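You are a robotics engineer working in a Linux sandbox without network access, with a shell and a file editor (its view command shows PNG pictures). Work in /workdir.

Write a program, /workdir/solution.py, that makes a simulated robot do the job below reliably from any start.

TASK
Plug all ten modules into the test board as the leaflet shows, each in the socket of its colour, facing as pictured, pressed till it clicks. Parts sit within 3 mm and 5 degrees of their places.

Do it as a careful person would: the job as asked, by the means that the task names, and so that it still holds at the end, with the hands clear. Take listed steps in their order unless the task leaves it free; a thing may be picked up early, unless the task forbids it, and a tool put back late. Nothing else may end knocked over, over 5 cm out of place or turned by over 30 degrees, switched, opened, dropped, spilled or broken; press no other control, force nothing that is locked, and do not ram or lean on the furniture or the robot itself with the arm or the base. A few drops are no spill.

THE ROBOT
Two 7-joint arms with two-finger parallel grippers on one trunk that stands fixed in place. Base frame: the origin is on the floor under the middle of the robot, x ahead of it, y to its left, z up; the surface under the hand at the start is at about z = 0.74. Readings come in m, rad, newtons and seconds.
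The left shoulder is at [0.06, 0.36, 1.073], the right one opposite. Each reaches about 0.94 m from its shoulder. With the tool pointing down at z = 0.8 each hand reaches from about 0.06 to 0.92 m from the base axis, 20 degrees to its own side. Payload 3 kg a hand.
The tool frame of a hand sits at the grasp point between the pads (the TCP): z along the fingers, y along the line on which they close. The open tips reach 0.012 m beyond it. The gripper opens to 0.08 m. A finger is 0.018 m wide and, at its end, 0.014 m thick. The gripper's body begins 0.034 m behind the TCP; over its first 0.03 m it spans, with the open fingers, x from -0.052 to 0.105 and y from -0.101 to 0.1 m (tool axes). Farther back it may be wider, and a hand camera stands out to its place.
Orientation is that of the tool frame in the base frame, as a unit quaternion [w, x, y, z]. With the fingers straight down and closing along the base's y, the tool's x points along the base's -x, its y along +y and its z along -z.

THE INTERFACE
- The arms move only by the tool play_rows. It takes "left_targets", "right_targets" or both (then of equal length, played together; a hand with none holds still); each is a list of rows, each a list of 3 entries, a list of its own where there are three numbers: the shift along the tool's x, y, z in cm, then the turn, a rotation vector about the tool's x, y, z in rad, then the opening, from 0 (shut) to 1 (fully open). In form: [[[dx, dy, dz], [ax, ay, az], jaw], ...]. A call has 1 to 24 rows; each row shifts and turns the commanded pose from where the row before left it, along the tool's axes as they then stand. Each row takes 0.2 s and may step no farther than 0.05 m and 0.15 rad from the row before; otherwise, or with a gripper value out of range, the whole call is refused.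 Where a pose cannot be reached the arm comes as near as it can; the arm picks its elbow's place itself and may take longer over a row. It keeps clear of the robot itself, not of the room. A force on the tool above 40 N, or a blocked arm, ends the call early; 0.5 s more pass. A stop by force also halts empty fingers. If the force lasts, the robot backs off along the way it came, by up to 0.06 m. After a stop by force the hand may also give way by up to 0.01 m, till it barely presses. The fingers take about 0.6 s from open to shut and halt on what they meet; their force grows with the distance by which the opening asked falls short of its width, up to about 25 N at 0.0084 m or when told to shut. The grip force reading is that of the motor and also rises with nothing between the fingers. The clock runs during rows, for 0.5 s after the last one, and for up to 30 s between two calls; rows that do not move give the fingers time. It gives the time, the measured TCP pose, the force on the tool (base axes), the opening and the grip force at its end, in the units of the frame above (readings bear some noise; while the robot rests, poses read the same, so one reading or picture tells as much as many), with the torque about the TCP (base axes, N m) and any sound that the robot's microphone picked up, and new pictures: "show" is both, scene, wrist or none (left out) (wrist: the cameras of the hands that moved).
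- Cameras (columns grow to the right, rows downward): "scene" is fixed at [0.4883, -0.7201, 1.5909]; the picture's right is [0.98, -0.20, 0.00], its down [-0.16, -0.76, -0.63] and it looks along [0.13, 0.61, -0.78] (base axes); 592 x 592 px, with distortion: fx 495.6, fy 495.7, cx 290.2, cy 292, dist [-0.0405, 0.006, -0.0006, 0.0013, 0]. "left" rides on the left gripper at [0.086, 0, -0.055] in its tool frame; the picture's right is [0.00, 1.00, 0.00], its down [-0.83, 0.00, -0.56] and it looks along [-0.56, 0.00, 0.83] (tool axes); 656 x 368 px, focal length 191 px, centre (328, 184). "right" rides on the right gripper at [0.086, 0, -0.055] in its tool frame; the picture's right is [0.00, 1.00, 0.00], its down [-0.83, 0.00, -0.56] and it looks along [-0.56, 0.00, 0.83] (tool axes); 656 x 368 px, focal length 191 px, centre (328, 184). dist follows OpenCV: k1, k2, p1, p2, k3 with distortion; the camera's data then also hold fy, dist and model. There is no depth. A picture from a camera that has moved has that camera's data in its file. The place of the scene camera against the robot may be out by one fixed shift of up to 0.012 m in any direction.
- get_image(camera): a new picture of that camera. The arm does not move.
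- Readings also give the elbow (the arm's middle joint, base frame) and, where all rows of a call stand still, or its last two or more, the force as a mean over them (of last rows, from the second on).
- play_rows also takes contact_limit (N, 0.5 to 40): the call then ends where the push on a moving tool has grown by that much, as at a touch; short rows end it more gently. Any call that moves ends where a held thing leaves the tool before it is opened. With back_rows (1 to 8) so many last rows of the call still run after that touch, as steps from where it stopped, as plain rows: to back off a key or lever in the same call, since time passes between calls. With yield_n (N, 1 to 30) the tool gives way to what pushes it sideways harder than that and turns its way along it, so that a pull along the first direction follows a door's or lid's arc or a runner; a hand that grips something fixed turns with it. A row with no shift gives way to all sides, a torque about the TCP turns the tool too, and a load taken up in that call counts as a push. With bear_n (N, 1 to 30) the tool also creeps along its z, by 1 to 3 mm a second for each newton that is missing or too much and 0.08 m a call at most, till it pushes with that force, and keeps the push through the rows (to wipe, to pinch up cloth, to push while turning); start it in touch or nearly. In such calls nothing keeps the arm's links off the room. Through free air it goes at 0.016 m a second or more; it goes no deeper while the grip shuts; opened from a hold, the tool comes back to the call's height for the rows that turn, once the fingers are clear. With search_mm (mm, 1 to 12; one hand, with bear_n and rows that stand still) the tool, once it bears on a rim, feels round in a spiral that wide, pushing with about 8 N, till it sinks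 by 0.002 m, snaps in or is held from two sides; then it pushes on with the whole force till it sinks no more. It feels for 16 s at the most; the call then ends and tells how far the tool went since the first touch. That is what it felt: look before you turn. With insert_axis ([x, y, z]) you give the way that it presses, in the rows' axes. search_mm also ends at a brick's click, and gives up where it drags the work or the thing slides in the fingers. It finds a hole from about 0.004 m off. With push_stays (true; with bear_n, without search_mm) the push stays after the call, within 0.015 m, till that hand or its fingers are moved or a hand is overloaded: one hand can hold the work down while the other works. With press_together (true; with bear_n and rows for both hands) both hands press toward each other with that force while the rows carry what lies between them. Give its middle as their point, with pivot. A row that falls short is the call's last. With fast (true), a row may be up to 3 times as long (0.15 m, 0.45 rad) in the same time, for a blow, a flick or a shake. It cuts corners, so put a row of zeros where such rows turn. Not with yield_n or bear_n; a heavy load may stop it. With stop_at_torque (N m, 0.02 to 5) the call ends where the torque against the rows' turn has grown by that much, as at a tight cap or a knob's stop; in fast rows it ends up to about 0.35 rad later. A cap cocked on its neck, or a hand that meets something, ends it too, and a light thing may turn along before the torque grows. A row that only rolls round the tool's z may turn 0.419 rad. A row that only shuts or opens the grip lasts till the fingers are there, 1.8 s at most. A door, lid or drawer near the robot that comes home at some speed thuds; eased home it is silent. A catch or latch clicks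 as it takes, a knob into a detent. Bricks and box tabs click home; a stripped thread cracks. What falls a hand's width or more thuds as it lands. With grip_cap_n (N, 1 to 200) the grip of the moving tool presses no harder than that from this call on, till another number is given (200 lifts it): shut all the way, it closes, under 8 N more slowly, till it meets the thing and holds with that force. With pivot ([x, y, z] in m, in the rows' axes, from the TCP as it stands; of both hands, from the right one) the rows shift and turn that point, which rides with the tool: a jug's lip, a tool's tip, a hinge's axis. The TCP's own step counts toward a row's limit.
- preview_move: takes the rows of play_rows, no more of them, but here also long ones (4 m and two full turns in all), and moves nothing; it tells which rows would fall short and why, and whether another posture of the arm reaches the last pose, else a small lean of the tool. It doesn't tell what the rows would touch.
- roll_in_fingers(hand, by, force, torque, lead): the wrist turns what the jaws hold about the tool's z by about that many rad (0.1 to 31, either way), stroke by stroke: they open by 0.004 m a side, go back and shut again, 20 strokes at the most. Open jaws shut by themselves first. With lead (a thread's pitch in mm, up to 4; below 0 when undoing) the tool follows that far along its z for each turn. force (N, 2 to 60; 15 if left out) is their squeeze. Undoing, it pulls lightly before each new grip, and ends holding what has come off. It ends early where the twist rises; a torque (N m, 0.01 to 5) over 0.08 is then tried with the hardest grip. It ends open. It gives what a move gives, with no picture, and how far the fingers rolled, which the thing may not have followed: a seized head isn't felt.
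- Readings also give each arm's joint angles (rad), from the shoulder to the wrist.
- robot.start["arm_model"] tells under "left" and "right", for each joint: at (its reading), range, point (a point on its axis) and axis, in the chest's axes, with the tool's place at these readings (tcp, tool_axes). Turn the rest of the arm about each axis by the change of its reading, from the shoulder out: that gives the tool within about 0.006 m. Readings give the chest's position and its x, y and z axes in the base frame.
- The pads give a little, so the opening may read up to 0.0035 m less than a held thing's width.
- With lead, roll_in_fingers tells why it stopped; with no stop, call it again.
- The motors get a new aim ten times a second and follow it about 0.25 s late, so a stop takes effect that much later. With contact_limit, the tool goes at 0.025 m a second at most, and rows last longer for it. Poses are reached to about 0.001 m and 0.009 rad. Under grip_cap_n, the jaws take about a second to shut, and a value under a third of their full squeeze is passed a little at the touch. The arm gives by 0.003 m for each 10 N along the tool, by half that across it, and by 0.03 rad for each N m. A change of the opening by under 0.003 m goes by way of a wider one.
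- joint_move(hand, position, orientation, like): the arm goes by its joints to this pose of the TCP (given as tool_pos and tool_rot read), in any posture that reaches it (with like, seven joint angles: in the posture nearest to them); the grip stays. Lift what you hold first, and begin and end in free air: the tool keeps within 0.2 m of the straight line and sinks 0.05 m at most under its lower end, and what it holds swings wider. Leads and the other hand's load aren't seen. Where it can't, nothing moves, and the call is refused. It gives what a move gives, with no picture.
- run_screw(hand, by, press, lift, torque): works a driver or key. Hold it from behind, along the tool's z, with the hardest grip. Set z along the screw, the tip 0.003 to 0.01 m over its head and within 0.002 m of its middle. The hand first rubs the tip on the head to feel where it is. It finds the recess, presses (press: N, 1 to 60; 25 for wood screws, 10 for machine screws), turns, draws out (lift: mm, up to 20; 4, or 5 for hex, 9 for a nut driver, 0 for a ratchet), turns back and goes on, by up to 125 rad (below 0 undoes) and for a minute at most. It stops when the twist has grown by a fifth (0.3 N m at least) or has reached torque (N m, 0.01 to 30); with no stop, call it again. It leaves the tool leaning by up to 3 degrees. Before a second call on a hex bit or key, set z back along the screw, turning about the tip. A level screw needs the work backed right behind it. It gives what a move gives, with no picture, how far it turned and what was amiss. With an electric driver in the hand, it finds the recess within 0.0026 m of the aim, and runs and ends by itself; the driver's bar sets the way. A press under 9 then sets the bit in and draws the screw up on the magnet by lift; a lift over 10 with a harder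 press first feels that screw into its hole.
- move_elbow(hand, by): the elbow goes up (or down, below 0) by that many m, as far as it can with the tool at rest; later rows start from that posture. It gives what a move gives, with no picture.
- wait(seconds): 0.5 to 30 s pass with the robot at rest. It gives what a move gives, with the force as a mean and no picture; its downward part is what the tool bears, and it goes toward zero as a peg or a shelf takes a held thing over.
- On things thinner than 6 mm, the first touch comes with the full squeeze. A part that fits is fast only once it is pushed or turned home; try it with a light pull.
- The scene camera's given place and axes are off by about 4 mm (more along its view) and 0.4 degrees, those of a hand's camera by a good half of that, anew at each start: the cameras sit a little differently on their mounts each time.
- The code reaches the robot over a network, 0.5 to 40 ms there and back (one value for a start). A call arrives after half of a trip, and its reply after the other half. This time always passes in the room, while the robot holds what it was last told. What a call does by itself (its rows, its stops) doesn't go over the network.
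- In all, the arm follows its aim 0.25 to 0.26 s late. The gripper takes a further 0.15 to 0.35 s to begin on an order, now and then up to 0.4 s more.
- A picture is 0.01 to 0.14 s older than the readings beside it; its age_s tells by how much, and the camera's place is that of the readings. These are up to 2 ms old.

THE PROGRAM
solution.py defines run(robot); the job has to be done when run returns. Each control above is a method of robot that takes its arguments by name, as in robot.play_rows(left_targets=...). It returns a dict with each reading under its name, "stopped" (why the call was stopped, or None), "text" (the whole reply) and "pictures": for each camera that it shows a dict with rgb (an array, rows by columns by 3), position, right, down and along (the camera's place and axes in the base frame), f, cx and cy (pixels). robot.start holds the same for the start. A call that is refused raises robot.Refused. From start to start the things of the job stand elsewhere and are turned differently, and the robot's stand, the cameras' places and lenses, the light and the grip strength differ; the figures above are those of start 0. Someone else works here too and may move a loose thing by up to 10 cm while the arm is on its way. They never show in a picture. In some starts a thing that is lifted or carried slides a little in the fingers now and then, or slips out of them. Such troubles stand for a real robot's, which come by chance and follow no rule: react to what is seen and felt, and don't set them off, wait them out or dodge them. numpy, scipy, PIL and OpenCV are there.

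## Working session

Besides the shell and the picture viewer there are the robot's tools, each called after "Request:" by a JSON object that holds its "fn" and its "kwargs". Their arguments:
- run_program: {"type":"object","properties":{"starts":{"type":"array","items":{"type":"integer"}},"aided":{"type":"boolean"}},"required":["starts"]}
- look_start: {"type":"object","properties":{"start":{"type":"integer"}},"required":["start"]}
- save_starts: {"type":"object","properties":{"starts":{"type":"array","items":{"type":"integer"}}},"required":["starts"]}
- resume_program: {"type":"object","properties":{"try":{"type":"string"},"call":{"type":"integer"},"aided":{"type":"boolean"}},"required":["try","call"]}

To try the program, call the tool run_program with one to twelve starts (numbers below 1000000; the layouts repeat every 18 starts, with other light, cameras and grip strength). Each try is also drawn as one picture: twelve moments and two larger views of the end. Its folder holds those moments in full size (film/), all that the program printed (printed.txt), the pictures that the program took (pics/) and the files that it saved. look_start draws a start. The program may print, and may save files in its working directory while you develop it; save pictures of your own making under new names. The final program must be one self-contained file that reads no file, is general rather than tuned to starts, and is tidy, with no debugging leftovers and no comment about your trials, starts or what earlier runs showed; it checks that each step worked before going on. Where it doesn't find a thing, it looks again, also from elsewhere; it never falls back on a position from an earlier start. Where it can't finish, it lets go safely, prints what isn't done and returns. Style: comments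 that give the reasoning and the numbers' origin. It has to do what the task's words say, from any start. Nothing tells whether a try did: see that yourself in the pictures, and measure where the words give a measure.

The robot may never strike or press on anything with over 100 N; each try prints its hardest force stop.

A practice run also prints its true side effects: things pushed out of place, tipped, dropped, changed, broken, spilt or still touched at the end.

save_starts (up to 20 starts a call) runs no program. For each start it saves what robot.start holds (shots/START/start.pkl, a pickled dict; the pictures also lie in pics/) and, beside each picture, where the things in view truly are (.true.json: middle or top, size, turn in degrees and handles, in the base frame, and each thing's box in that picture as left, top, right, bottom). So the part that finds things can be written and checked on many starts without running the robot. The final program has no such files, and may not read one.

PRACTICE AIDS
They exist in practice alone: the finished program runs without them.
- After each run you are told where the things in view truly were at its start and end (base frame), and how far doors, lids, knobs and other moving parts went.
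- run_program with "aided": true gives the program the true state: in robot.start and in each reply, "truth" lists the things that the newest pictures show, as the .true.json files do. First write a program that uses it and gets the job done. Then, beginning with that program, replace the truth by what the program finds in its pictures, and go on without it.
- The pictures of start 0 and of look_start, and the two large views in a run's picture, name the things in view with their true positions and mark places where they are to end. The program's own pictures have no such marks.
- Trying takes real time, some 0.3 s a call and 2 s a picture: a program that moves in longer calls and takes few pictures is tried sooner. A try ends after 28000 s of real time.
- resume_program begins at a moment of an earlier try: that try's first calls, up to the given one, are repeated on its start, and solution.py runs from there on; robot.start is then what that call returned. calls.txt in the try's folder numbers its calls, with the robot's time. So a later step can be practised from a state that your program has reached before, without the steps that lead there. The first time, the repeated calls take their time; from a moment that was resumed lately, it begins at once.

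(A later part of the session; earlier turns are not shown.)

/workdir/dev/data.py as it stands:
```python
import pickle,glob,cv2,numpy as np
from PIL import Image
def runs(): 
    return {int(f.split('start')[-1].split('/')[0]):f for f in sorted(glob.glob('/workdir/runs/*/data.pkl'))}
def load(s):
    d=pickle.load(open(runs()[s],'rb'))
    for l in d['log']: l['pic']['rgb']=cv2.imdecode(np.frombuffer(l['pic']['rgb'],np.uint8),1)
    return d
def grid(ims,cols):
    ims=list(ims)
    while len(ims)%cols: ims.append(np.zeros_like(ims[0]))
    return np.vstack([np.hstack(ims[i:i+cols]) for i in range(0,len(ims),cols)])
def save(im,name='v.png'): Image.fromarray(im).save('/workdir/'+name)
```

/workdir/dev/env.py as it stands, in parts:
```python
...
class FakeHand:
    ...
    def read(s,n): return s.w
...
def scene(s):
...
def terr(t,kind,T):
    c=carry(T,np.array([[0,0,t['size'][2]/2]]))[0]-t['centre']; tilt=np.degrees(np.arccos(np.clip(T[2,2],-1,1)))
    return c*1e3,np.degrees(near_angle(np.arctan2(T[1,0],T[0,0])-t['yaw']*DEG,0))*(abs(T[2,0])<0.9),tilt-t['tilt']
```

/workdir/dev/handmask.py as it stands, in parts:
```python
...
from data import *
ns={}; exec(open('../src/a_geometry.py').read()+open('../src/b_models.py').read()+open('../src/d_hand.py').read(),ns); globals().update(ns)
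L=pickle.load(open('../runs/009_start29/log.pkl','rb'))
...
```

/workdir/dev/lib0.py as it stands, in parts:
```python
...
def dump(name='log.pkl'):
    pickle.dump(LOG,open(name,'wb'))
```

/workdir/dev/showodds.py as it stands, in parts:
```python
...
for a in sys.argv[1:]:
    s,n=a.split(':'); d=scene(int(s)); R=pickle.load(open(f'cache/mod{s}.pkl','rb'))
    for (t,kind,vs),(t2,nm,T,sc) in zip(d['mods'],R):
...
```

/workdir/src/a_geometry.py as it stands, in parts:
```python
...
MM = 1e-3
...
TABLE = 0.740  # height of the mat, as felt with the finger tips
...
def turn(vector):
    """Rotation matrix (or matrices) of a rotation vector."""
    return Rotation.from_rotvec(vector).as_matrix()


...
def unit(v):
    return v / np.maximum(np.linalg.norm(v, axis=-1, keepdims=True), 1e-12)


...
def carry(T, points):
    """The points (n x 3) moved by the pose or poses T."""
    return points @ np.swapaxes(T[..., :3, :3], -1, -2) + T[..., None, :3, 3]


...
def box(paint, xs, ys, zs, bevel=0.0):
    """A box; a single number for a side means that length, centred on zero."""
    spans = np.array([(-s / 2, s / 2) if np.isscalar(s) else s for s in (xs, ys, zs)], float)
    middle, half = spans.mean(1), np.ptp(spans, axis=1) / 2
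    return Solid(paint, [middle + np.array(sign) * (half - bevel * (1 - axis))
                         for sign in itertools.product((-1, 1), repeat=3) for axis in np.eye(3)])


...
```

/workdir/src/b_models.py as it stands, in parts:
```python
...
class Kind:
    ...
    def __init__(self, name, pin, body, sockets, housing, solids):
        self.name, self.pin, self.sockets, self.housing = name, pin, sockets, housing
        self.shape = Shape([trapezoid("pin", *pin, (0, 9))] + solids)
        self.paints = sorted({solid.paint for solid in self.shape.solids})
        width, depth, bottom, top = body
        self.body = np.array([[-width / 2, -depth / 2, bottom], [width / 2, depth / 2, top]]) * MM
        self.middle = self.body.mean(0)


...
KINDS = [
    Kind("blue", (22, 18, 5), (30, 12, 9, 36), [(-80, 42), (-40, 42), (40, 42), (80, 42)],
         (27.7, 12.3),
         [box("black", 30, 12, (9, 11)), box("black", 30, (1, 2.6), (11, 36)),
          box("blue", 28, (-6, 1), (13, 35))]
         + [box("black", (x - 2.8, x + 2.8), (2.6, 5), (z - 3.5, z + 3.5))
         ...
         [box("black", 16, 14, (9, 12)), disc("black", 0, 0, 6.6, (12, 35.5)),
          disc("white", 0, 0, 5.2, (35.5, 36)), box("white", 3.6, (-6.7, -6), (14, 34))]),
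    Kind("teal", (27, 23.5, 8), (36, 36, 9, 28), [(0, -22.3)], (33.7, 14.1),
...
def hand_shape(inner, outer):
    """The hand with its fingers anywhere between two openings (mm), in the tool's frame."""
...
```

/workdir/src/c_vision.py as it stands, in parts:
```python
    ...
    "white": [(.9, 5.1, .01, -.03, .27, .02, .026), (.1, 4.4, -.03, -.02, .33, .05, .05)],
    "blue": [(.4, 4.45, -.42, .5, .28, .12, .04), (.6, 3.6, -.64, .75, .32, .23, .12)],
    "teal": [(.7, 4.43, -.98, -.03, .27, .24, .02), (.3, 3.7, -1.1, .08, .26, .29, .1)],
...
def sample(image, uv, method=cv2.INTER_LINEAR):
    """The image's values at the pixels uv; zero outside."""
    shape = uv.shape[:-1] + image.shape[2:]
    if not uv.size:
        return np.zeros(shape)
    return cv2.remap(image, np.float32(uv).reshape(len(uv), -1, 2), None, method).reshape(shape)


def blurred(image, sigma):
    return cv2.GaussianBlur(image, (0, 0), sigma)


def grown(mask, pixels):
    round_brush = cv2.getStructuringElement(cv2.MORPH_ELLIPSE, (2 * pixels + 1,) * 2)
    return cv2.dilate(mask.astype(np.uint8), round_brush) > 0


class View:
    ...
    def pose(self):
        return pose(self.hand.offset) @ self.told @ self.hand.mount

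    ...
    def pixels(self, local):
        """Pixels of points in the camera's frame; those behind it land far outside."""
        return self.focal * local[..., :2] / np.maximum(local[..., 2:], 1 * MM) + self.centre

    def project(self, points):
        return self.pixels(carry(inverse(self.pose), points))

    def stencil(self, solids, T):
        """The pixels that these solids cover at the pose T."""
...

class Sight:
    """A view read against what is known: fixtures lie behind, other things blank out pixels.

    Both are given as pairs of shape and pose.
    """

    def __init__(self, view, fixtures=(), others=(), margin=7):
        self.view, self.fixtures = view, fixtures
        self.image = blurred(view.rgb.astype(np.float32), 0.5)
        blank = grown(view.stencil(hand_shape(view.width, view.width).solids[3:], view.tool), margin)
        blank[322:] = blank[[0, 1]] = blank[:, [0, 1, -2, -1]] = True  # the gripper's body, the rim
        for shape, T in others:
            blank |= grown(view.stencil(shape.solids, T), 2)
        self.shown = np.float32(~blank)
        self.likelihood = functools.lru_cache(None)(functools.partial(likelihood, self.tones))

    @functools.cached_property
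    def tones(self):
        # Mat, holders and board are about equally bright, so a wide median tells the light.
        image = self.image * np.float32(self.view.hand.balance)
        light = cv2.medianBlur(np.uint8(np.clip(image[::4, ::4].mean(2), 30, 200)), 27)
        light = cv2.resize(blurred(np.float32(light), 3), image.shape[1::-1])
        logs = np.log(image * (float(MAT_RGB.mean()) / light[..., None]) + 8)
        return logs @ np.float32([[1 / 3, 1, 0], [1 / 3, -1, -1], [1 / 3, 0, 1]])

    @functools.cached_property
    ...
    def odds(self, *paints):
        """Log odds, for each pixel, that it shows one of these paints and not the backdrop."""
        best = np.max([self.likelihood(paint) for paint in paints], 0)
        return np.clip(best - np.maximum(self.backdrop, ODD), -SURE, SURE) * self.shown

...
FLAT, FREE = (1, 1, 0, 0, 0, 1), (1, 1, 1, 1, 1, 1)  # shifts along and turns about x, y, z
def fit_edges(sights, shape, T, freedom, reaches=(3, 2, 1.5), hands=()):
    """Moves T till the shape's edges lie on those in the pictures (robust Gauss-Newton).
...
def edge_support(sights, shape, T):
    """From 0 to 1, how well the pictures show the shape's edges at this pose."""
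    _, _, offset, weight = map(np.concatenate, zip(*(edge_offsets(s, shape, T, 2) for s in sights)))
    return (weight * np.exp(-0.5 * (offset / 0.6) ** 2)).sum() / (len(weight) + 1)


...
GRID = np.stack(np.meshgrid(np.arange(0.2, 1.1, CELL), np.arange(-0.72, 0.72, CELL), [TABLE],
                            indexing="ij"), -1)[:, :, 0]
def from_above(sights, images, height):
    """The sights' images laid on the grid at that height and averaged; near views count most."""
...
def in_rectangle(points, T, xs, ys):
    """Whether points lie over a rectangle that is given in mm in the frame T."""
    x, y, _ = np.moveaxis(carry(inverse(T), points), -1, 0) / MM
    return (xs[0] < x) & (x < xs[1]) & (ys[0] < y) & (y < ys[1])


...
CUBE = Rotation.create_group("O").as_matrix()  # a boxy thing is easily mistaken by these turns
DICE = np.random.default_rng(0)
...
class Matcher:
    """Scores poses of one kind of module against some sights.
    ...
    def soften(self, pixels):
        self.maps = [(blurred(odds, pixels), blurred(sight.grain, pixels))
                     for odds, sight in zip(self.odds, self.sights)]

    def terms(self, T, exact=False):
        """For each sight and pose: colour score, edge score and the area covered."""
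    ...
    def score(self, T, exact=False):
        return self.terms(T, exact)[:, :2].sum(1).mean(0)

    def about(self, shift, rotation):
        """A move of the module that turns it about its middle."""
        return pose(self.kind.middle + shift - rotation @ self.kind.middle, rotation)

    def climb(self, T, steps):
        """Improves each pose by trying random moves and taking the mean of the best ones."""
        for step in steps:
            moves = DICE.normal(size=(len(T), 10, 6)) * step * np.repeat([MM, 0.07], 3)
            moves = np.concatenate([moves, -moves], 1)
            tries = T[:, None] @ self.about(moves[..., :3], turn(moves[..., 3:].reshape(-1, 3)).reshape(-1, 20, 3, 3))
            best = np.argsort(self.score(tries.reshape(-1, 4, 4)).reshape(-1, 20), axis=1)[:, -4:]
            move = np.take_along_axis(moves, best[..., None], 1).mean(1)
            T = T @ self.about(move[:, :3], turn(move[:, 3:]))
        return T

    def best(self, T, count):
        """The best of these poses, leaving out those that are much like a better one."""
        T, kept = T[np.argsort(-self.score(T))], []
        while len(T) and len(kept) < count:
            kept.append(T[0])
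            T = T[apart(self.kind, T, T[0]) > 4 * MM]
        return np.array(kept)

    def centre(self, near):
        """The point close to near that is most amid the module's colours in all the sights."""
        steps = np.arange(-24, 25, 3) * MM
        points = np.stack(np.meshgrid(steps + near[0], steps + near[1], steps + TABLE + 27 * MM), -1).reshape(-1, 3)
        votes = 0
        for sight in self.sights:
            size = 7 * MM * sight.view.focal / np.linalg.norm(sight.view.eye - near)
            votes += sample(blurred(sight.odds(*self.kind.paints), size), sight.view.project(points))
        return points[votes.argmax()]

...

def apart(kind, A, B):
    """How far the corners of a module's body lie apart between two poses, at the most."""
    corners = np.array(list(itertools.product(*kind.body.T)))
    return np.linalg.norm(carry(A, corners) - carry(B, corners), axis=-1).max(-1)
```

View /workdir/v.png

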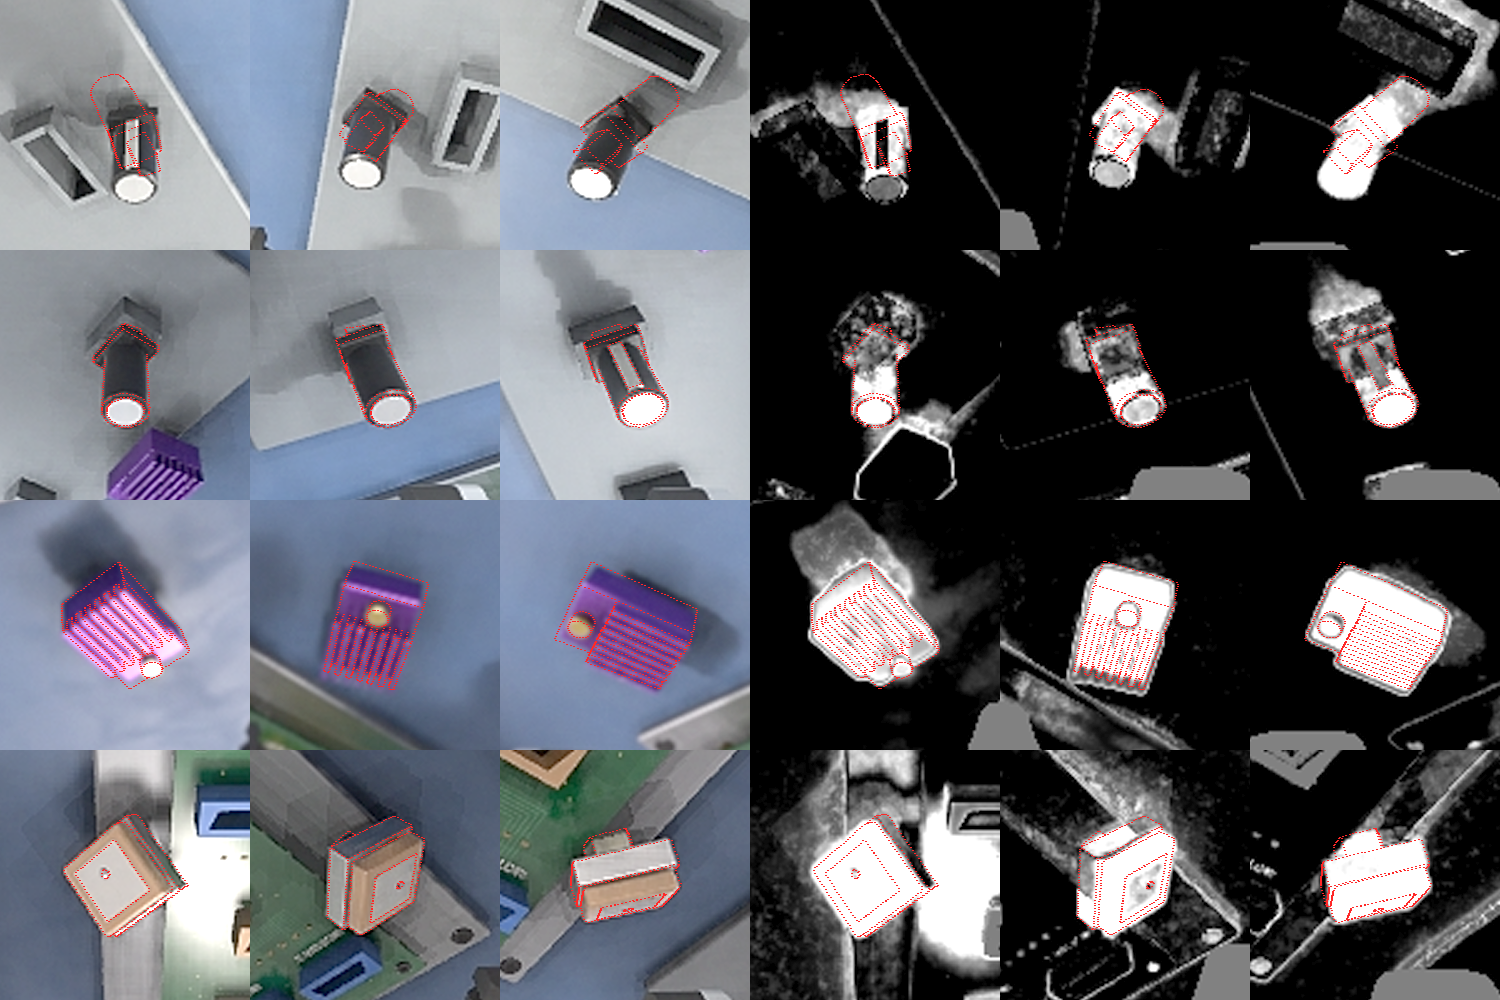

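```bash
cd /workdir/dev; python3 - <<'E'
s=open('../src/c_vision.py').read()
a=s.index('    def centre(self, near):'); b=s.index('def apart(')
s=s[:a]+'''    def guesses(self, near):
        """Rough poses: standing at every place about near, and lying anyhow at the likeliest."""
        steps = np.arange(-24, 25, 4) * MM
        heights = TABLE + self.kind.middle[2] + np.array([-8, 0, 6, 16]) * MM
        points = np.stack(np.meshgrid(steps + near[0], steps + near[1], heights), -1).reshape(-1, 3)
        votes = 0
        for sight in self.sights:
            size = 7 * MM * sight.view.focal / np.linalg.norm(sight.view.eye - near)
            votes += sample(blurred(sight.odds(*self.kind.paints), size), sight.view.project(points))
        points = points[np.argsort(-votes)]
        yaws = turn(np.outer(np.arange(16) * np.pi / 8, Z))
        turns = np.concatenate([(yaws[:4, None] @ CUBE).reshape(-1, 3, 3),
                                Rotation.random(200, DICE).as_matrix()])
        return np.concatenate([pose(places[:, None] - R @ self.kind.middle, R).reshape(-1, 4, 4)
                               for places, R in ((points[:200], yaws), (points[:60:5], turns))])

    def search(self, near):
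        """The module's likeliest poses near a place, best first, whichever way it lies."""
        self.soften(2.0)
        T = self.best(self.climb(self.best(self.guesses(near), 40), (3, 3, 2.5, 2, 1.5, 1.5)), 2)
        self.soften(1.2)
        T = (T[:, None] @ self.about(0, CUBE)).reshape(-1, 4, 4)
        T = self.climb(T, (2.5, 2, 2, 1.5, 1.5, 1, 1))
        self.soften(0.5)
        T = self.best(self.climb(self.best(T, 10), (1, 1, 0.7, 0.7, 0.5, 0.5)), 4)
        T = np.array([fit_edges(self.sights, self.kind.shape, one, FREE, (2, 1.5)) for one in T])
        return T[self.score(T, True).argmax()]

    def dot_contrast(self, T):
        """How much the beige module's dot stands out from the white patch at its place."""
        steps = np.arange(-6, 6.1, 0.5)
        x, y = (a.ravel() for a in np.meshgrid(steps, steps))
        patch = carry(T, np.stack([x, y, np.full_like(x, 22.1)], 1) * MM)
        shading = np.stack([x ** 0, x, y, x * x, x * y, y * y], 1)
        total = 0
        for sight in self.sights:
            uv = sight.view.project(patch)
            if unit(sight.view.eye - patch[0]) @ T[:3, 2] > 0.4 and sample(sight.shown, uv).min() > 0.99:
                grey = np.log(sample(sight.image, uv).mean(1) + 8)
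                rest = grey - shading @ np.linalg.lstsq(shading, grey)[0]
                total += rest[np.hypot(x, y + 2.6) < 1.5] @ rest[np.hypot(x, y + 2.6) < 1.5]
        return total

    def facing(self, T):
        """T, turned about the module's own z as fits best, and whether that is beyond doubt."""
        T = T @ pose(rotation=turn(np.outer(np.arange(4) * np.pi / 2, Z)))
        if self.kind.name == "beige":
            scores = np.array([self.dot_contrast(one) for one in T])
            return T[scores.argmax()], scores.max() > 3 * np.sort(scores)[-2] + 0.01
        T = np.array([fit_edges(self.sights, self.kind.shape, one, FREE, (2, 1.5)) for one in T])
        scores = self.score(T, True)
        return T[scores.argmax()], scores.max() > np.sort(scores)[-2] + 70


'''+s[b:]
s=s.replace('''        return self.terms(T, exact)[:, :2].sum(1).mean(0)
''','''        sunk = np.maximum(TABLE - 2 * MM - carry(T, self.kind.shape.corners[:32])[..., 2].min(-1), 0)
        return self.terms(T, exact)[:, :2].sum(1).mean(0) - 50 * sunk / MM
''').replace("self.kind.shape.corners[:32]","self.kind.hull")
s=s.replace('''    corners = np.array(list(itertools.product(*kind.body.T)))
    return np.linalg.norm(carry(A, corners) - carry(B, corners), axis=-1).max(-1)''','''    return np.linalg.norm(carry(A, kind.hull) - carry(B, kind.hull), axis=-1).max(-1)''').replace("How far the corners of a module's body lie apart","How far a module's corners lie apart")
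open('../src/c_vision.py','w').write(s)
s=open('../src/b_models.py').read()
s=s.replace("        self.paints = sorted","        self.hull = self.shape.corners[ConvexHull(self.shape.corners).vertices]\n        self.paints = sorted")
open('../src/b_models.py','w').write(s)
E
cat > tmod.py <<'E'
from env import *
for s in map(int,sys.argv[1:]):
    d=scene(s); out=[]
    for t,kind,vs in d['mods']:
        t0=time.time(); S=[Sight(v,d['fix'],d['leaf']) for v in vs]; near=np.array(t['centre'])+DICE.normal(size=3)*0.005; res={}
        for k in KINDS:
            M=Matcher(k,S); T=M.search(near); tm=M.terms(T[None],True)[...,0]; res[k.name]=(tm[:,:2].sum(1).mean(),tm,T)
            if k is kind: T,sure=M.facing(T); T1=T; tm1=tm; ex=[round(M.dot_contrast(T@pose(rotation=turn(Z*i*np.pi/2))),3) for i in range(4)] if k.name=='beige' else ''
        c,y,tl=terr(t,kind,T1); o=sorted(res,key=lambda k:-res[k][0]); bad=np.linalg.norm(c)>2.5 or abs(y)>4 or abs(tl)>4 or o[0]!=kind.name
        print('!!' if bad else '  ',s,f'{kind.name:6} tilt {t["tilt"]:3} c {c.round(1)} y {y:.1f} t {tl:.1f} {"sure" if sure else "doubt"}',[(k,int(res[k][0])) for k in o[:2]],'col',(tm1[:,0]/tm1[:,2]).round(1),'sup',round(edge_support(S,kind.shape,T1),2),np.array(ex),round(time.time()-t0,1),flush=True)
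        out.append((t,kind.name,T1[None],res))
    pickle.dump(out,open(f'cache/mod{s}.pkl','wb'))
E
(python3 tmod.py 108 109 110 111 112 113 114 116 117 118 119 > /tmp/a.txt) &  (python3 tmod.py 120 121 122 123 124 125 126 127 133 142 > /tmp/b.txt); wait;  cat /tmp/a.txt /tmp/b.txt > /tmp/all.txt; wc -l /tmp/all.txt; grep '!!' /tmp/all.txt | cut -c1-170; echo; grep -E 'beige ' /tmp/all.txt | cut -c1-170;  grep doubt /tmp/all.txt | grep -v -E 'yellow |beige ' | cut -c1-170
```

```text
Still running in the background as job /tmp/bash_jobs.1000/b6867a0f7452 (pid 3203).
```

```bash
cat /tmp/bash_jobs.1000/b6867a0f7452/stdout /tmp/bash_jobs.1000/b6867a0f7452/stderr; cd /workdir; grep -i -E 'touch|lean|tilt' runs/009_start29/printed.txt | cut -c1-200 | head -20; cd dev; python3 - <<'E'
from env import *
import collections
D=collections.defaultdict(list)
for s in runs():
    for t,nm,T,res in pickle.load(open(f'cache/mod{s}.pkl','rb')):
        for k,(sc,tm,_) in res.items(): D[k,k==nm].append((sc,(tm[:,0]/tm[:,2]).mean(),(tm[:,0]/tm[:,2]).min(),sc/res[nm][0],tm[:,1].mean()))
for k in sorted(D): print(k,np.min(D[k],0).round(2),np.max(D[k],0).round(2))
E
```

```text
208 /tmp/all.txt
!! 111 black  tilt  94 c [ 1.   0.2 -0.2] y -0.0 t -1.2 doubt [('white', 1815), ('beige', 1476)] col [2.5 1.9 2.6] sup 0.52  5.3
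!! 114 black  tilt   0 c [ 0.6  0.8 -0.3] y 0.6 t 0.1 sure [('blue', 2133), ('black', 1385)] col [2.1 2.2 2.1] sup 0.44  6.3
!! 118 black  tilt  91 c [-0.2 -0.7 -0.5] y -179.4 t -0.3 doubt [('black', 1547), ('beige', 685)] col [2.8 1.7 2.5] sup 0.44  6.2
!! 121 yellow tilt   8 c [-0.3  0.9 -0.9] y -0.6 t 0.7 doubt [('blue', 2130), ('yellow', 1395)] col [2.3 2.4 1.8] sup 0.65  5.4
!! 123 black  tilt   0 c [ 0.5 -0.2 -0.1] y 0.5 t 0.3 sure [('purple', 3376), ('black', 864)] col [0.9 0.2 0.5] sup 0.62  5.4
!! 123 yellow tilt   0 c [ 0.4 -0.8 -0.6] y -179.8 t 0.3 doubt [('yellow', 1467), ('black', -493)] col [2.3 2.5 2.5] sup 0.72  5.1
!! 124 yellow tilt   0 c [-0.   0.4 -0.4] y 179.7 t 0.4 doubt [('yellow', 1415), ('black', -125)] col [2.4 2.4 2.3] sup 0.58  5.3
!! 125 yellow tilt   0 c [-0.3  0.5 -0.5] y -179.8 t 0.3 doubt [('yellow', 1461), ('blue', -564)] col [2.3 2.4 2.3] sup 0.69  5.4
!! 133 blue   tilt   0 c [-0.5 -0.9 -0.3] y -0.0 t 1.5 sure [('beige', 2812), ('blue', 2251)] col [2.2 2.3 2. ] sup 0.46  6.2
!! 142 yellow tilt   0 c [-0.7  1.  -0.6] y -179.5 t 0.3 doubt [('teal', 4186), ('yellow', 1424)] col [2.4 2.5 2.4] sup 0.75  6.3

   108 beige  tilt  90 c [ 0.2  0.6 -0.4] y -0.0 t -0.0 doubt [('beige', 1991), ('black', 516)] col [2.1 1.9 2.1] sup 0.55 [0 0 0 0] 5.9
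   109 beige  tilt   0 c [-0.8  0.3 -0.1] y 0.1 t 1.1 sure [('beige', 2670), ('white', 585)] col [2.5 2.8 2.2] sup 0.55 [1.88  0.028 0.018 0.029] 5.6
   110 beige  tilt   0 c [-0.1  0.4 -0. ] y 0.2 t 0.8 sure [('beige', 2261), ('white', 685)] col [2.  2.1 2. ] sup 0.52 [1.177 0.009 0.002 0.008] 5.5
   111 beige  tilt   0 c [0.8 0.8 0. ] y 0.3 t 0.2 sure [('beige', 2711), ('white', 526)] col [2.5 2.6 2.6] sup 0.65 [1.494 0.03  0.019 0.019] 5.7
   112 beige  tilt   0 c [0.3 0.2 0.1] y 0.4 t 0.5 sure [('beige', 2710), ('white', 592)] col [2.5 2.3 2.5] sup 0.62 [0.795 0.016 0.009 0.025] 5.4
   113 beige  tilt   0 c [-0.1  0.3 -0.1] y 0.5 t 0.8 sure [('beige', 2703), ('white', 572)] col [2.4 2.9 2.2] sup 0.6 [1.996 0.019 0.018 0.016] 5.3
   114 beige  tilt   0 c [-0.2  0.5 -0. ] y -0.6 t 0.4 sure [('beige', 2416), ('white', 722)] col [2.3 2.4 2.1] sup 0.46 [0.28  0.004 0.008 0.004] 5.5
   116 beige  tilt  38 c [0.4 0.2 0.1] y 0.2 t -0.1 sure [('beige', 2400), ('white', 527)] col [2.3 2.1 2.5] sup 0.64 [2.077 0.038 0.013 0.02 ] 5.8
   117 beige  tilt   0 c [-0.4 -0.3  0.2] y -0.4 t 0.6 sure [('beige', 2763), ('white', 837)] col [2.6 2.6 2.6] sup 0.53 [0.611 0.01  0.014 0.012] 5.9
   118 beige  tilt   6 c [-0.9 -0.3  0.5] y -0.3 t 0.7 sure [('beige', 2217), ('white', 690)] col [2.4 2.2 1.4] sup 0.6 [1.302 0.022 0.019 0.019] 5.7
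   119 beige  tilt   0 c [-0.8  0.2  0.1] y 0.5 t 0.6 sure [('beige', 2641), ('white', 821)] col [2.4 2.5 2.6] sup 0.58 [1.489 0.017 0.01  0.022] 5.6
   120 beige  tilt   0 c [-0.3 -0.5  0. ] y 0.0 t 1.0 sure [('beige', 2710), ('white', 711)] col [2.5 2.5 2.6] sup 0.59 [1.369 0.011 0.01  0.024] 5.5
   121 beige  tilt   0 c [-0.9  0.8 -0.2] y 0.6 t 0.6 sure [('beige', 2324), ('white', 656)] col [2.1 2. ] sup 0.59 [0.576 0.003 0.006 0.004] 4.5
   122 beige  tilt   0 c [-0.9 -1.   0.2] y -0.1 t 1.0 sure [('beige', 2746), ('white', 629)] col [2.7 2.8 2.6] sup 0.4 [0.844 0.013 0.009 0.018] 5.6
   123 beige  tilt   0 c [ 0.7  0.  -0. ] y 0.0 t 0.4 sure [('beige', 2747), ('white', 646)] col [2.5 2.5 2.6] sup 0.69 [1.099 0.026 0.012 0.019] 5.5
   124 beige  tilt   0 c [ 1.  -0.1  0.1] y 0.4 t 0.8 sure [('beige', 2660), ('white', 815)] col [2.5 2.5 2.6] sup 0.49 [0.327 0.004 0.011 0.013] 5.1
   125 beige  tilt   0 c [0.  0.3 0.2] y 0.0 t 0.2 sure [('beige', 2703), ('white', 718)] col [2.6 2.6 2.5] sup 0.65 [1.112 0.009 0.012 0.023] 5.0
   126 beige  tilt  90 c [-0.4 -0.2 -0. ] y 0.2 t -0.5 doubt [('beige', 2015), ('black', 530)] col [2.3 1.9 2. ] sup 0.47 [0 0 0 0] 5.4
   127 beige  tilt   0 c [ 0.  -0.2 -0.2] y 0.4 t 0.5 sure [('beige', 2725), ('white', 709)] col [2.5 2.9 2.3] sup 0.54 [1.213 0.022 0.011 0.025] 6.3
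   133 beige  tilt   0 c [-0.3 -0.4 -0.2] y 0.7 t 1.5 sure [('beige', 2765), ('white', 693)] col [2.5 2.7 2.9] sup 0.46 [1.293 0.014 0.03  0.029] 6.2
   142 beige  tilt   0 c [ 0.2  0.4 -0. ] y 0.3 t 0.2 sure [('beige', 2666), ('white', 703)] col [2.5 2.5 2.5] sup 0.63 [3.177 0.033 0.017 0.041] 5.4
!! 111 black  tilt  94 c [ 1.   0.2 -0.2] y -0.0 t -1.2 doubt [('white', 1815), ('beige', 1476)] col [2.5 1.9 2.6] sup 0.52  5.3
!! 118 black  tilt  91 c [-0.2 -0.7 -0.5] y -179.4 t -0.3 doubt [('black', 1547), ('beige', 685)] col [2.8 1.7 2.5] sup 0.44  6.2
   124 black  tilt   0 c [ 0.9 -0.5  0. ] y -1.0 t 0.0 doubt [('black', 1400), ('blue', 400)] col [2.5 1.9 1.9] sup 0.48  5.3
   127 black  tilt   0 c [-0.6 -0.6  0. ] y 1.0 t 0.3 doubt [('black', 1368), ('beige', -216)] col [1.7 1.8 2.2] sup 0.44  5.7
TOUCH 0 camera down 0.012399999999999967 [1.1, -0.7, 0.0] [-0.01, 0.03, 0.0] stopped [0.365, 0.417, -0.321, 2.642, 0.925, 0.166, -2.419]
TOUCH 20 camera up 0.014800000000000035 [0.3, 0.1, 0.2] [0.02, -0.01, 0.01] stopped [0.682, 0.489, -0.714, 2.695, -0.436, 0.086, -1.108]
TOUCH 35 camera up 0.015800000000000036 [0.0, 0.7, 0.6] [-0.02, 0.04, 0.0] stopped [0.904, 0.579, -0.838, 2.632, -0.791, 0.26, -0.654]
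TOUCH 45 camera up 0.015000000000000013 [-0.1, 0.5, 0.0] [0.01, 0.0, 0.0] stopped [0.976, 0.642, -0.822, 2.58, -0.848, 0.417, -0.52]
TOUCH 55 camera up 0.017000000000000015 [0.4, 0.0, 0.5] [0.01, 0.03, -0.03] stopped [1.031, 0.702, -0.785, 2.534, -0.853, 0.585, -0.433]
TOUCH 65 camera up 0.027800000000000047 [-0.1, 0.8, 1.6] [0.05, 0.0, 0.02] stopped [1.079, 0.747, -0.754, 2.485, -0.838, 0.763, -0.403]
TOUCH -20 camera down 0.014700000000000046 [-0.1, -0.6, -0.1] [0.0, 0.05, -0.01] stopped [0.564, 0.494, -0.686, 2.543, 1.286, 0.681, -2.852]
TOUCH -30 camera down 0.01529999999999998 [0.4, -0.2, 0.6] [-0.01, 0.01, 0.01] stopped [0.503, 0.539, -0.724, 2.498, 1.299, 0.913, -2.929]
TOUCH -40 camera down 0.023299999999999987 [0.8, -0.1, -0.3] [0.01, 0.02, 0.0] stopped [0.424, 0.576, -0.745, 2.449, 1.272, 1.122, -2.971]
TOUCH -50 camera down 0.04180000000000006 [0.9, -0.2, -0.8] [-0.01, -0.04, 0.0] stopped [0.323, 0.585, -0.737, 2.405, 1.225, 1.323, -2.986]
('beige', False) [-1070.4     -2.24    -2.99    -1.06    -1.7 ] [2812.81    2.73    2.42    1.25  836.12]
('beige', True) [1991.84    1.99    1.43    1.    635.14] [2765.18    2.69    2.61    1.    905.13]
('black', False) [-678.71   -2.62   -3.     -0.44   -1.66] [1653.29    2.91    2.82    0.61  311.8 ]
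('black', True) [864.55   0.55   0.24   1.   391.51] [1578.73    2.4     2.3     1.    715.67]
('blue', False) [-1212.7     -2.77    -3.      -0.78    -0.25] [2133.48    1.92    1.63    1.54  888.36]
('blue', True) [1783.09    1.53    0.92    1.    774.13] [3549.05    2.76    2.68    1.   1045.53]
('purple', False) [-1508.83    -2.87    -2.98    -1.16     1.69] [3376.26    2.28    2.17    3.91 1488.17]
('purple', True) [2782.44    2.14    1.55    1.    860.85] [3544.25    2.55    2.53    1.   1549.63]
('teal', False) [-3113.23    -2.87    -3.      -2.89   -32.86] [4186.      2.25    1.8     2.94  911.76]
('teal', True) [4036.46    2.36    2.15    1.    760.76] [4889.68    2.68    2.66    1.   1027.75]
('white', False) [-1180.52    -2.74    -3.      -0.88    -2.26] [1815.6     2.59    2.15    1.24  442.52]
('white', True) [1615.36    2.16    1.86    1.    426.33] [2124.17    2.8     2.75    1.    528.06]
('yellow', False) [-864.32   -2.64   -3.     -0.65   -3.84] [1530.75    2.44    2.38    0.99  449.62]
('yellow', True) [1395.47    2.18    1.83    1.    426.41] [1924.82    2.56    2.5     1.    492.34]
```

```bash
cd /workdir; ls runs | head -12; cut -c1-330 runs/007_start11/printed.txt | grep -i -E 'snap|search|felt' | head -8; python3 - <<'E'
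import pickle
L=pickle.load(open('runs/009_start29/log.pkl','rb'))
l=[l for l in L if 'held' in str(l.get('tag'))][0]; print(l['text']); print(l['stops so far'])
d=pickle.load(open('runs/'+[r for r in __import__('os').listdir('runs') if r.endswith('start112')][-1]+'/data.pkl','rb')); print(d['start']['arm_model']['left'])
E
```

```text
002_start1
004_start9
005_start11
006_start11
007_start11
008_start29
009_start29
010_start108
010_start109
010_start124
011_start110
011_start111
   >> t: 24.8 | left_tool_pos: [0.7032, 0.1892, 0.7812] | left_contact_force: [-0.3, 0.2, 1.4] | left_mean force: [-1.04, 0.29, 8.41] | left_torque: [0.0, 0.0, 0.03] | left_gripper_width: 0.0116 | left_gripper_force: 31.6 | the left tool went since the first touch: [-0.0001, -0.0001, -0.0056] | heard: snap | stopped in row 8 (le
   >> t: 56.9 | left_tool_pos: [0.638, 0.1098, 0.7774] | left_contact_force: [-10.2, 5.5, 26.7] | left_mean force: [-9.07, 4.56, 22.72] | left_torque: [0.04, 0.26, -0.01] | left_gripper_width: 0.0355 | left_gripper_force: 31.3 | heard: snap
   >> t: 116.0 | left_tool_pos: [0.6576, 0.0408, 0.7893] | left_contact_force: [0.6, -0.1, 0.9] | left_mean force: [-0.16, -0.06, 8.26] | left_torque: [-0.01, -0.01, -0.01] | left_gripper_width: 0.0209 | left_gripper_force: 31.1 | the left tool went since the first touch: [0.0011, 0.0, -0.0052] | heard: snap | stops so far: 2, t
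   >> t: 139.4 | left_tool_pos: [0.6146, 0.1807, 0.7854] | left_contact_force: [-0.4, 0.0, 0.7] | left_mean force: [-0.76, 0.37, 7.57] | left_torque: [-0.02, -0.04, 0.03] | left_gripper_width: 0.0132 | left_gripper_force: 31.3 | the left tool went since the first touch: [0.0018, 0.0029, -0.0075] | heard: snap | stops so far: 2, 
   >> t: 168.8 | left_tool_pos: [0.6137, 0.0417, 0.7771] | left_contact_force: [-10.8, 7.0, 28.3] | left_mean force: [-8.78, 5.96, 22.98] | left_torque: [0.14, 0.25, -0.07] | left_gripper_width: 0.0114 | left_gripper_force: 30.7 | heard: snap | stops so far: 2, the hardest at 40 N
t: 158.1
left_tool_pos: [0.506, 0.3555, 0.8408]
left_tool_rot: [0.0, 0.706, 0.708, -0.001]
left_contact_force: [0.6, 0.1, 0.1]
left_mean force: [-0.24, -0.05, 0.05]
left_torque: [0.0, -0.03, 0.03]
left_gripper_width: 0.0115
left_gripper_force: 22.2
left_joint angles: [-0.168, 0.171, 0.166, 2.578, -0.07, 0.398, -1.51]
left_elbow: [0.1956, 0.3678, 1.3704]
right_tool_pos: [0.45, -0.4503, 1.0495]
right_tool_rot: [0.0, 0.003, 1.0, 0.001]
right_contact_force: [1.2, 0.0, 0.4]
right_mean force: [0.15, 0.02, -0.09]
right_torque: [-0.01, -0.01, 0.03]
right_gripper_width: 0.0801
right_gripper_force: 0.0
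right_joint angles: [-0.059, -0.433, -0.161, 2.567, -0.077, 1.002, -0.159]
right_elbow: [0.0002, -0.3725, 1.3947]
left joints allow a turn about the tool's z of: [2.793, -4.363]
chest position: [0.0001, 0.0, 1.0729]
chest axes: [[1.0, 0.0, 0.0], [0.0, 1.0, 0.0], [0.0, 0.0, 1.0]]
stops so far: 1, the hardest at 40 N
1, the hardest at 40 N
{'at': [0.17733, 0.11851, 0.08255, 2.03767, -0.01169, 0.98576, 0.26581], 'range': [[-2.86234, 2.86234], [-1.72788, 1.72788], [-2.86234, 2.86234], [0.10472, 3.03687], [-2.86234, 2.86234], [-0.57596, 3.12414], [-3.64774, 2.07694]], 'point': [[0.06, 0.36, 0.0], [0.06, 0.36, 0.0], [0.0968, 0.3534, 0.3138], [0.1759, 0.3323, 0.3041], [0.529, 0.2372, 0.1608], [0.529, 0.2372, 0.1608], [0.614, 0.2141, 0.0538]], 'axis': [[0.0, 0.0, -1.0], [0.1765, 0.9843, 0.0], [-0.1164, 0.0209, -0.993], [0.2564, 0.9665, -0.0097], [-0.8044, 0.219, 0.5522], [0.2626, 0.9649, 0.0], [0.0, 0.0, 1.0]], 'slides': [False, False, False, False, False, False, False], 'tcp': [0.6139, 0.2141, -0.0462], 'tool_axes': [[-1.0, -0.0001, 0.0], [-0.0001, 1.0, 0.0], [0.0, 0.0, -1.0]]}
```

```bash
cd /workdir; python3 - <<'E'
s=open('src/c_vision.py').read()
a=s.index('class Sight:'); b=s.index('    @functools.cached_property\n    def tones')
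s=s[:a]+'''class Sight:
    """A view read against what is known: fixtures lie behind, other things blank out pixels.

    Both are given as pairs of shape and pose.
    """

    def __init__(self, view, fixtures=(), others=(), margin=7):
        self.view, self.fixtures = view, fixtures
        self.image = blurred(view.rgb.astype(np.float32), 0.5)
        fingers = hand_shape(view.width, view.width).solids[3:]
        blank = grown(view.stencil(fingers, view.tool), margin)
        blank[322:] = blank[:2] = blank[:, :2] = blank[:, -2:] = True  # the gripper's body, the rim
        for shape, T in others:
            blank |= grown(view.stencil(shape.solids, T), 2)
        self.shown = np.float32(~blank)
        self.likelihood = functools.lru_cache(None)(functools.partial(likelihood, self.tones))

'''+s[b:]
s=s.replace('''    def climb(self, T, steps):
        """Improves each pose by trying random moves and taking the mean of the best ones."""
        for step in steps:
            moves = DICE.normal(size=(len(T), 10, 6)) * step * np.repeat([MM, 0.07], 3)
''','''    def climb(self, T, steps, freedom=FREE):
        """Improves each pose by trying random moves and taking the mean of the best ones."""
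        for step in steps:
            moves = DICE.normal(size=(len(T), 10, 6)) * step * np.repeat([MM, 0.07], 3) * freedom
''')
s=s.replace('''    def dot_contrast(self, T):''','''    def follow(self, T, freedom):
        """The pose close to T that fits best."""
        self.soften(1.2)
        T = self.climb(np.repeat(T[None], 6, 0), (2, 2, 2, 1.5, 1.5, 1, 1), freedom)
        self.soften(0.5)
        T = self.best(self.climb(T, (1, 0.7, 0.5), freedom), 1)[0]
        return fit_edges(self.sights, self.kind.shape, T, freedom, (2, 1.5))

    def colours(self, T):
        """For each sight, the mean log odds of the paints: over 1 if it is there, else under -1."""
        colour, _, area = self.terms(T[None], True)[..., 0].T
        return colour / area

    def dot_contrast(self, T):''')
s=s.replace('''                total += rest[np.hypot(x, y + 2.6) < 1.5] @ rest[np.hypot(x, y + 2.6) < 1.5]''','''                total += (rest[np.hypot(x, y + 2.6) < 1.5] ** 2).sum()''')
s=s.replace('''    "blue": [(.4''','''    "stripe": [(1, 4.7, 0, 0, .3, .03, .025)],
    "blue": [(.4''')
s+='''

def unexplained(sights, paints, region):
    """Places on the table, strongest first, where these paints show with nothing known there."""
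    evidence = [np.clip(sight.odds(*paints), -0.3, None) for sight in sights]
    votes = np.max([blurred(from_above(sights, evidence, height * MM), 1.5) for height in (10, 25)], 0)
    peaks = (votes == ndimage.maximum_filter(votes, 11)) & (votes > 0.35) & region
    return GRID[peaks][np.argsort(-votes[peaks])] + 18 * MM * Z
'''
open('src/c_vision.py','w').write(s)
s=open('src/b_models.py').read()
s=s.replace('box("white", 3.6, (-6.7, -6), (14, 34))','box("stripe", 3.6, (-6.7, -6), (14, 34))')
open('src/b_models.py','w').write(s)
E
cat > dev/tspots.py <<'E'
from env import *
P=sorted({p for k in KINDS for p in k.paints}-{'pin','metal','stripe','gold'})
for s in map(int,sys.argv[1:]):
    d=scene(s); sv=[l for l in d['log'] if l['tag'] in('survey','board')]
    t0=time.time(); S=[Sight(l['v'],d['fix'],d['leaf']) for l in sv if l['tag']=='survey']
    C={tuple(a['centre']):a['name'][:4] for l in sv for a in l['truth'] if max(a['size'])<0.05}; names=list(C.values()); C=np.array(list(C))
    reach=np.hypot(GRID[...,0]-0.06,abs(GRID[...,1])-0.36)<0.92
    sp=unexplained(S,P,ndimage.binary_erosion(d['F']['mat'],iterations=4)&reach&~in_rectangle(GRID,d['leaf'][0][1],(-220,220),(0,400)))
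    D=np.linalg.norm(sp[:,None,:2]-C[:,:2],axis=2)*1e3
    print(s,len(sp),' '.join(f'{names[j]}{D[i,j]:.0f}' if D[i,j]<30 else f'[{sp[i,0]:.2f},{sp[i,1]:.2f}]' for i,j in enumerate(D.argmin(1)[:16])),'MISS',[(names[j],C[j].tolist()) for j in range(len(C)) if D[:,j].min()>30],round(time.time()-t0),flush=True)
E
cd dev; (python3 tspots.py 108 109 110 111 112 113 114 116 117 118 119 > /tmp/a.txt) &  (python3 tspots.py 120 121 122 123 124 125 126 127 133 142 > /tmp/b.txt); wait;  cat /tmp/a.txt /tmp/b.txt
```

```text
108 23 teal3 blue6 [0.97,0.50] beig5 purp3 [0.30,-0.35] [0.30,-0.07] [0.30,0.08] [0.30,-0.20] [0.30,-0.23] [0.30,0.36] blue2 [0.30,0.21] yell1 [0.30,0.00] blue3 MISS [] 2
109 23 blue3 teal5 purp5 whit3 [0.30,0.35] yell3 beig8 [0.29,-0.36] [0.29,0.08] [0.29,0.23] [0.29,-0.26] [0.29,-0.20] [0.30,-0.08] blue3 [0.29,-0.01] [0.29,0.02] MISS [('beig', [0.859, -0.056, 0.75])] 1
110 25 blue2 beig3 teal3 [0.44,-0.68] [0.56,-0.68] yell4 [0.92,0.60] whit2 [0.24,-0.22] [0.24,0.18] purp4 blue3 [0.96,-0.52] [0.38,0.68] [0.32,0.68] blue2 MISS [] 1
111 25 teal7 [0.72,-0.67] beig2 [0.45,0.69] [0.92,0.61] whit1 purp4 [0.23,0.20] [0.24,-0.23] [0.23,-0.20] blue3 blac1 [0.34,-0.66] [0.37,-0.66] blue2 blue1 MISS [] 1
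112 11 teal5 [0.33,-0.32] beig1 purp2 blue0 whit4 blue2 blue3 yell3 blue4 blac2 MISS [] 1
113 19 teal4 beig0 purp1 blue1 whit2 [0.92,0.64] [0.23,-0.22] [0.23,0.21] yell1 blue1 blue1 [0.24,0.06] [0.24,0.60] blue1 [0.24,-0.08] [0.25,-0.61] MISS [] 1
114 22 teal7 beig2 purp4 [0.97,-0.48] [0.92,0.64] [0.23,0.22] [0.23,0.18] [0.23,-0.20] blue2 whit1 yell3 blue2 blue1 [0.24,-0.04] [0.24,0.60] [0.23,0.07] MISS [] 1
116 20 teal7 purp3 whit1 [0.92,0.64] beig2 [0.23,0.21] [0.23,-0.16] [0.23,-0.20] yell3 blue5 blue1 [0.24,0.06] blue4 [0.24,0.62] [0.24,-0.08] blue3 MISS [] 1
117 26 purp3 teal4 [0.28,-0.24] [0.28,-0.22] [0.28,0.24] beig3 whit1 yell2 blue1 [0.29,0.01] blac2 [0.28,0.54] blue4 blue2 blue2 [0.32,0.46] MISS [] 1
118 17 teal2 beig4 yell3 [0.28,0.24] [0.28,0.20] purp4 whit3 blue4 [0.28,-0.00] blue2 blue3 blac5 [0.28,0.56] blue2 [0.31,-0.45] [0.32,0.45] MISS [] 1
119 18 blue3 teal4 [0.97,-0.44] purp3 whit3 [0.23,0.20] [0.23,-0.21] beig1 yell3 blue2 blue2 blue5 [0.24,0.59] [0.23,-0.06] [0.23,0.08] blac1 MISS [] 1
120 30 teal2 [0.92,0.56] beig1 [0.24,0.20] whit2 [0.23,-0.20] purp3 yell2 blue3 blue1 blue2 blue2 [0.24,0.60] [0.24,0.05] [0.23,-0.59] [0.24,-0.08] MISS [] 2
121 21 beig2 teal2 [0.97,0.50] [0.28,-0.24] [0.28,0.23] purp4 whit1 [0.28,0.00] blue2 yell4 blue2 blac1 blue3 [0.28,0.55] [0.28,-0.56] blue2 MISS [] 2
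122 18 teal4 beig4 purp2 [0.28,-0.23] blue1 whit1 [0.29,0.01] blue0 blue2 [0.31,-0.66] blue1 yell2 [0.31,-0.45] blac2 [0.32,0.47] [0.32,0.44] MISS [] 1
123 18 blue1 [0.92,0.50] teal10 beig1 purp4 [0.23,-0.20] [0.23,0.21] whit3 yell5 blue4 blue2 blue1 [0.23,-0.06] [0.24,0.06] [0.24,-0.61] [0.66,-0.16] MISS [] 1
124 42 [0.64,-0.68] teal3 [0.49,0.70] [0.38,-0.68] [0.56,0.70] beig2 [0.38,0.70] blue3 purp4 [0.96,-0.53] blue4 blue4 [0.90,0.69] yell2 [0.26,0.39] [0.26,0.24] MISS [] 1
125 21 teal5 beig1 [0.92,0.64] [0.23,0.21] [0.23,-0.18] [0.23,-0.22] purp6 whit3 blue0 yell1 blue2 blue1 blue1 [0.24,-0.06] [0.24,0.60] [0.24,0.06] MISS [] 1
126 19 blue2 teal3 purp3 [0.97,0.49] [0.28,-0.21] beig4 [0.28,0.00] yell1 whit2 blue3 blue2 blue2 [0.31,0.44] [0.31,-0.44] blac3 [0.66,-0.18] MISS [] 1
127 22 teal3 blue3 purp2 beig2 [0.28,0.23] [0.28,-0.23] whit1 yell3 [0.29,0.00] [0.28,0.56] blue3 blue1 blue1 [0.31,-0.46] [0.32,0.47] [0.28,0.49] MISS [('blue', [0.586, 0.197, 0.746])] 1
133 26 teal2 whit5 [0.92,0.50] beig0 purp3 [0.23,-0.22] [0.23,0.20] blue2 blue1 yell2 blue2 blue2 [0.24,-0.61] [0.24,0.08] [0.23,-0.08] blac2 MISS [] 1
142 28 teal3 [0.74,0.69] [0.79,0.69] [0.45,0.69] [0.92,0.61] beig4 purp2 [0.23,0.20] [0.23,-0.22] [0.23,-0.18] yell2 whit3 blue1 blue3 blue1 blue3 MISS [] 1
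```

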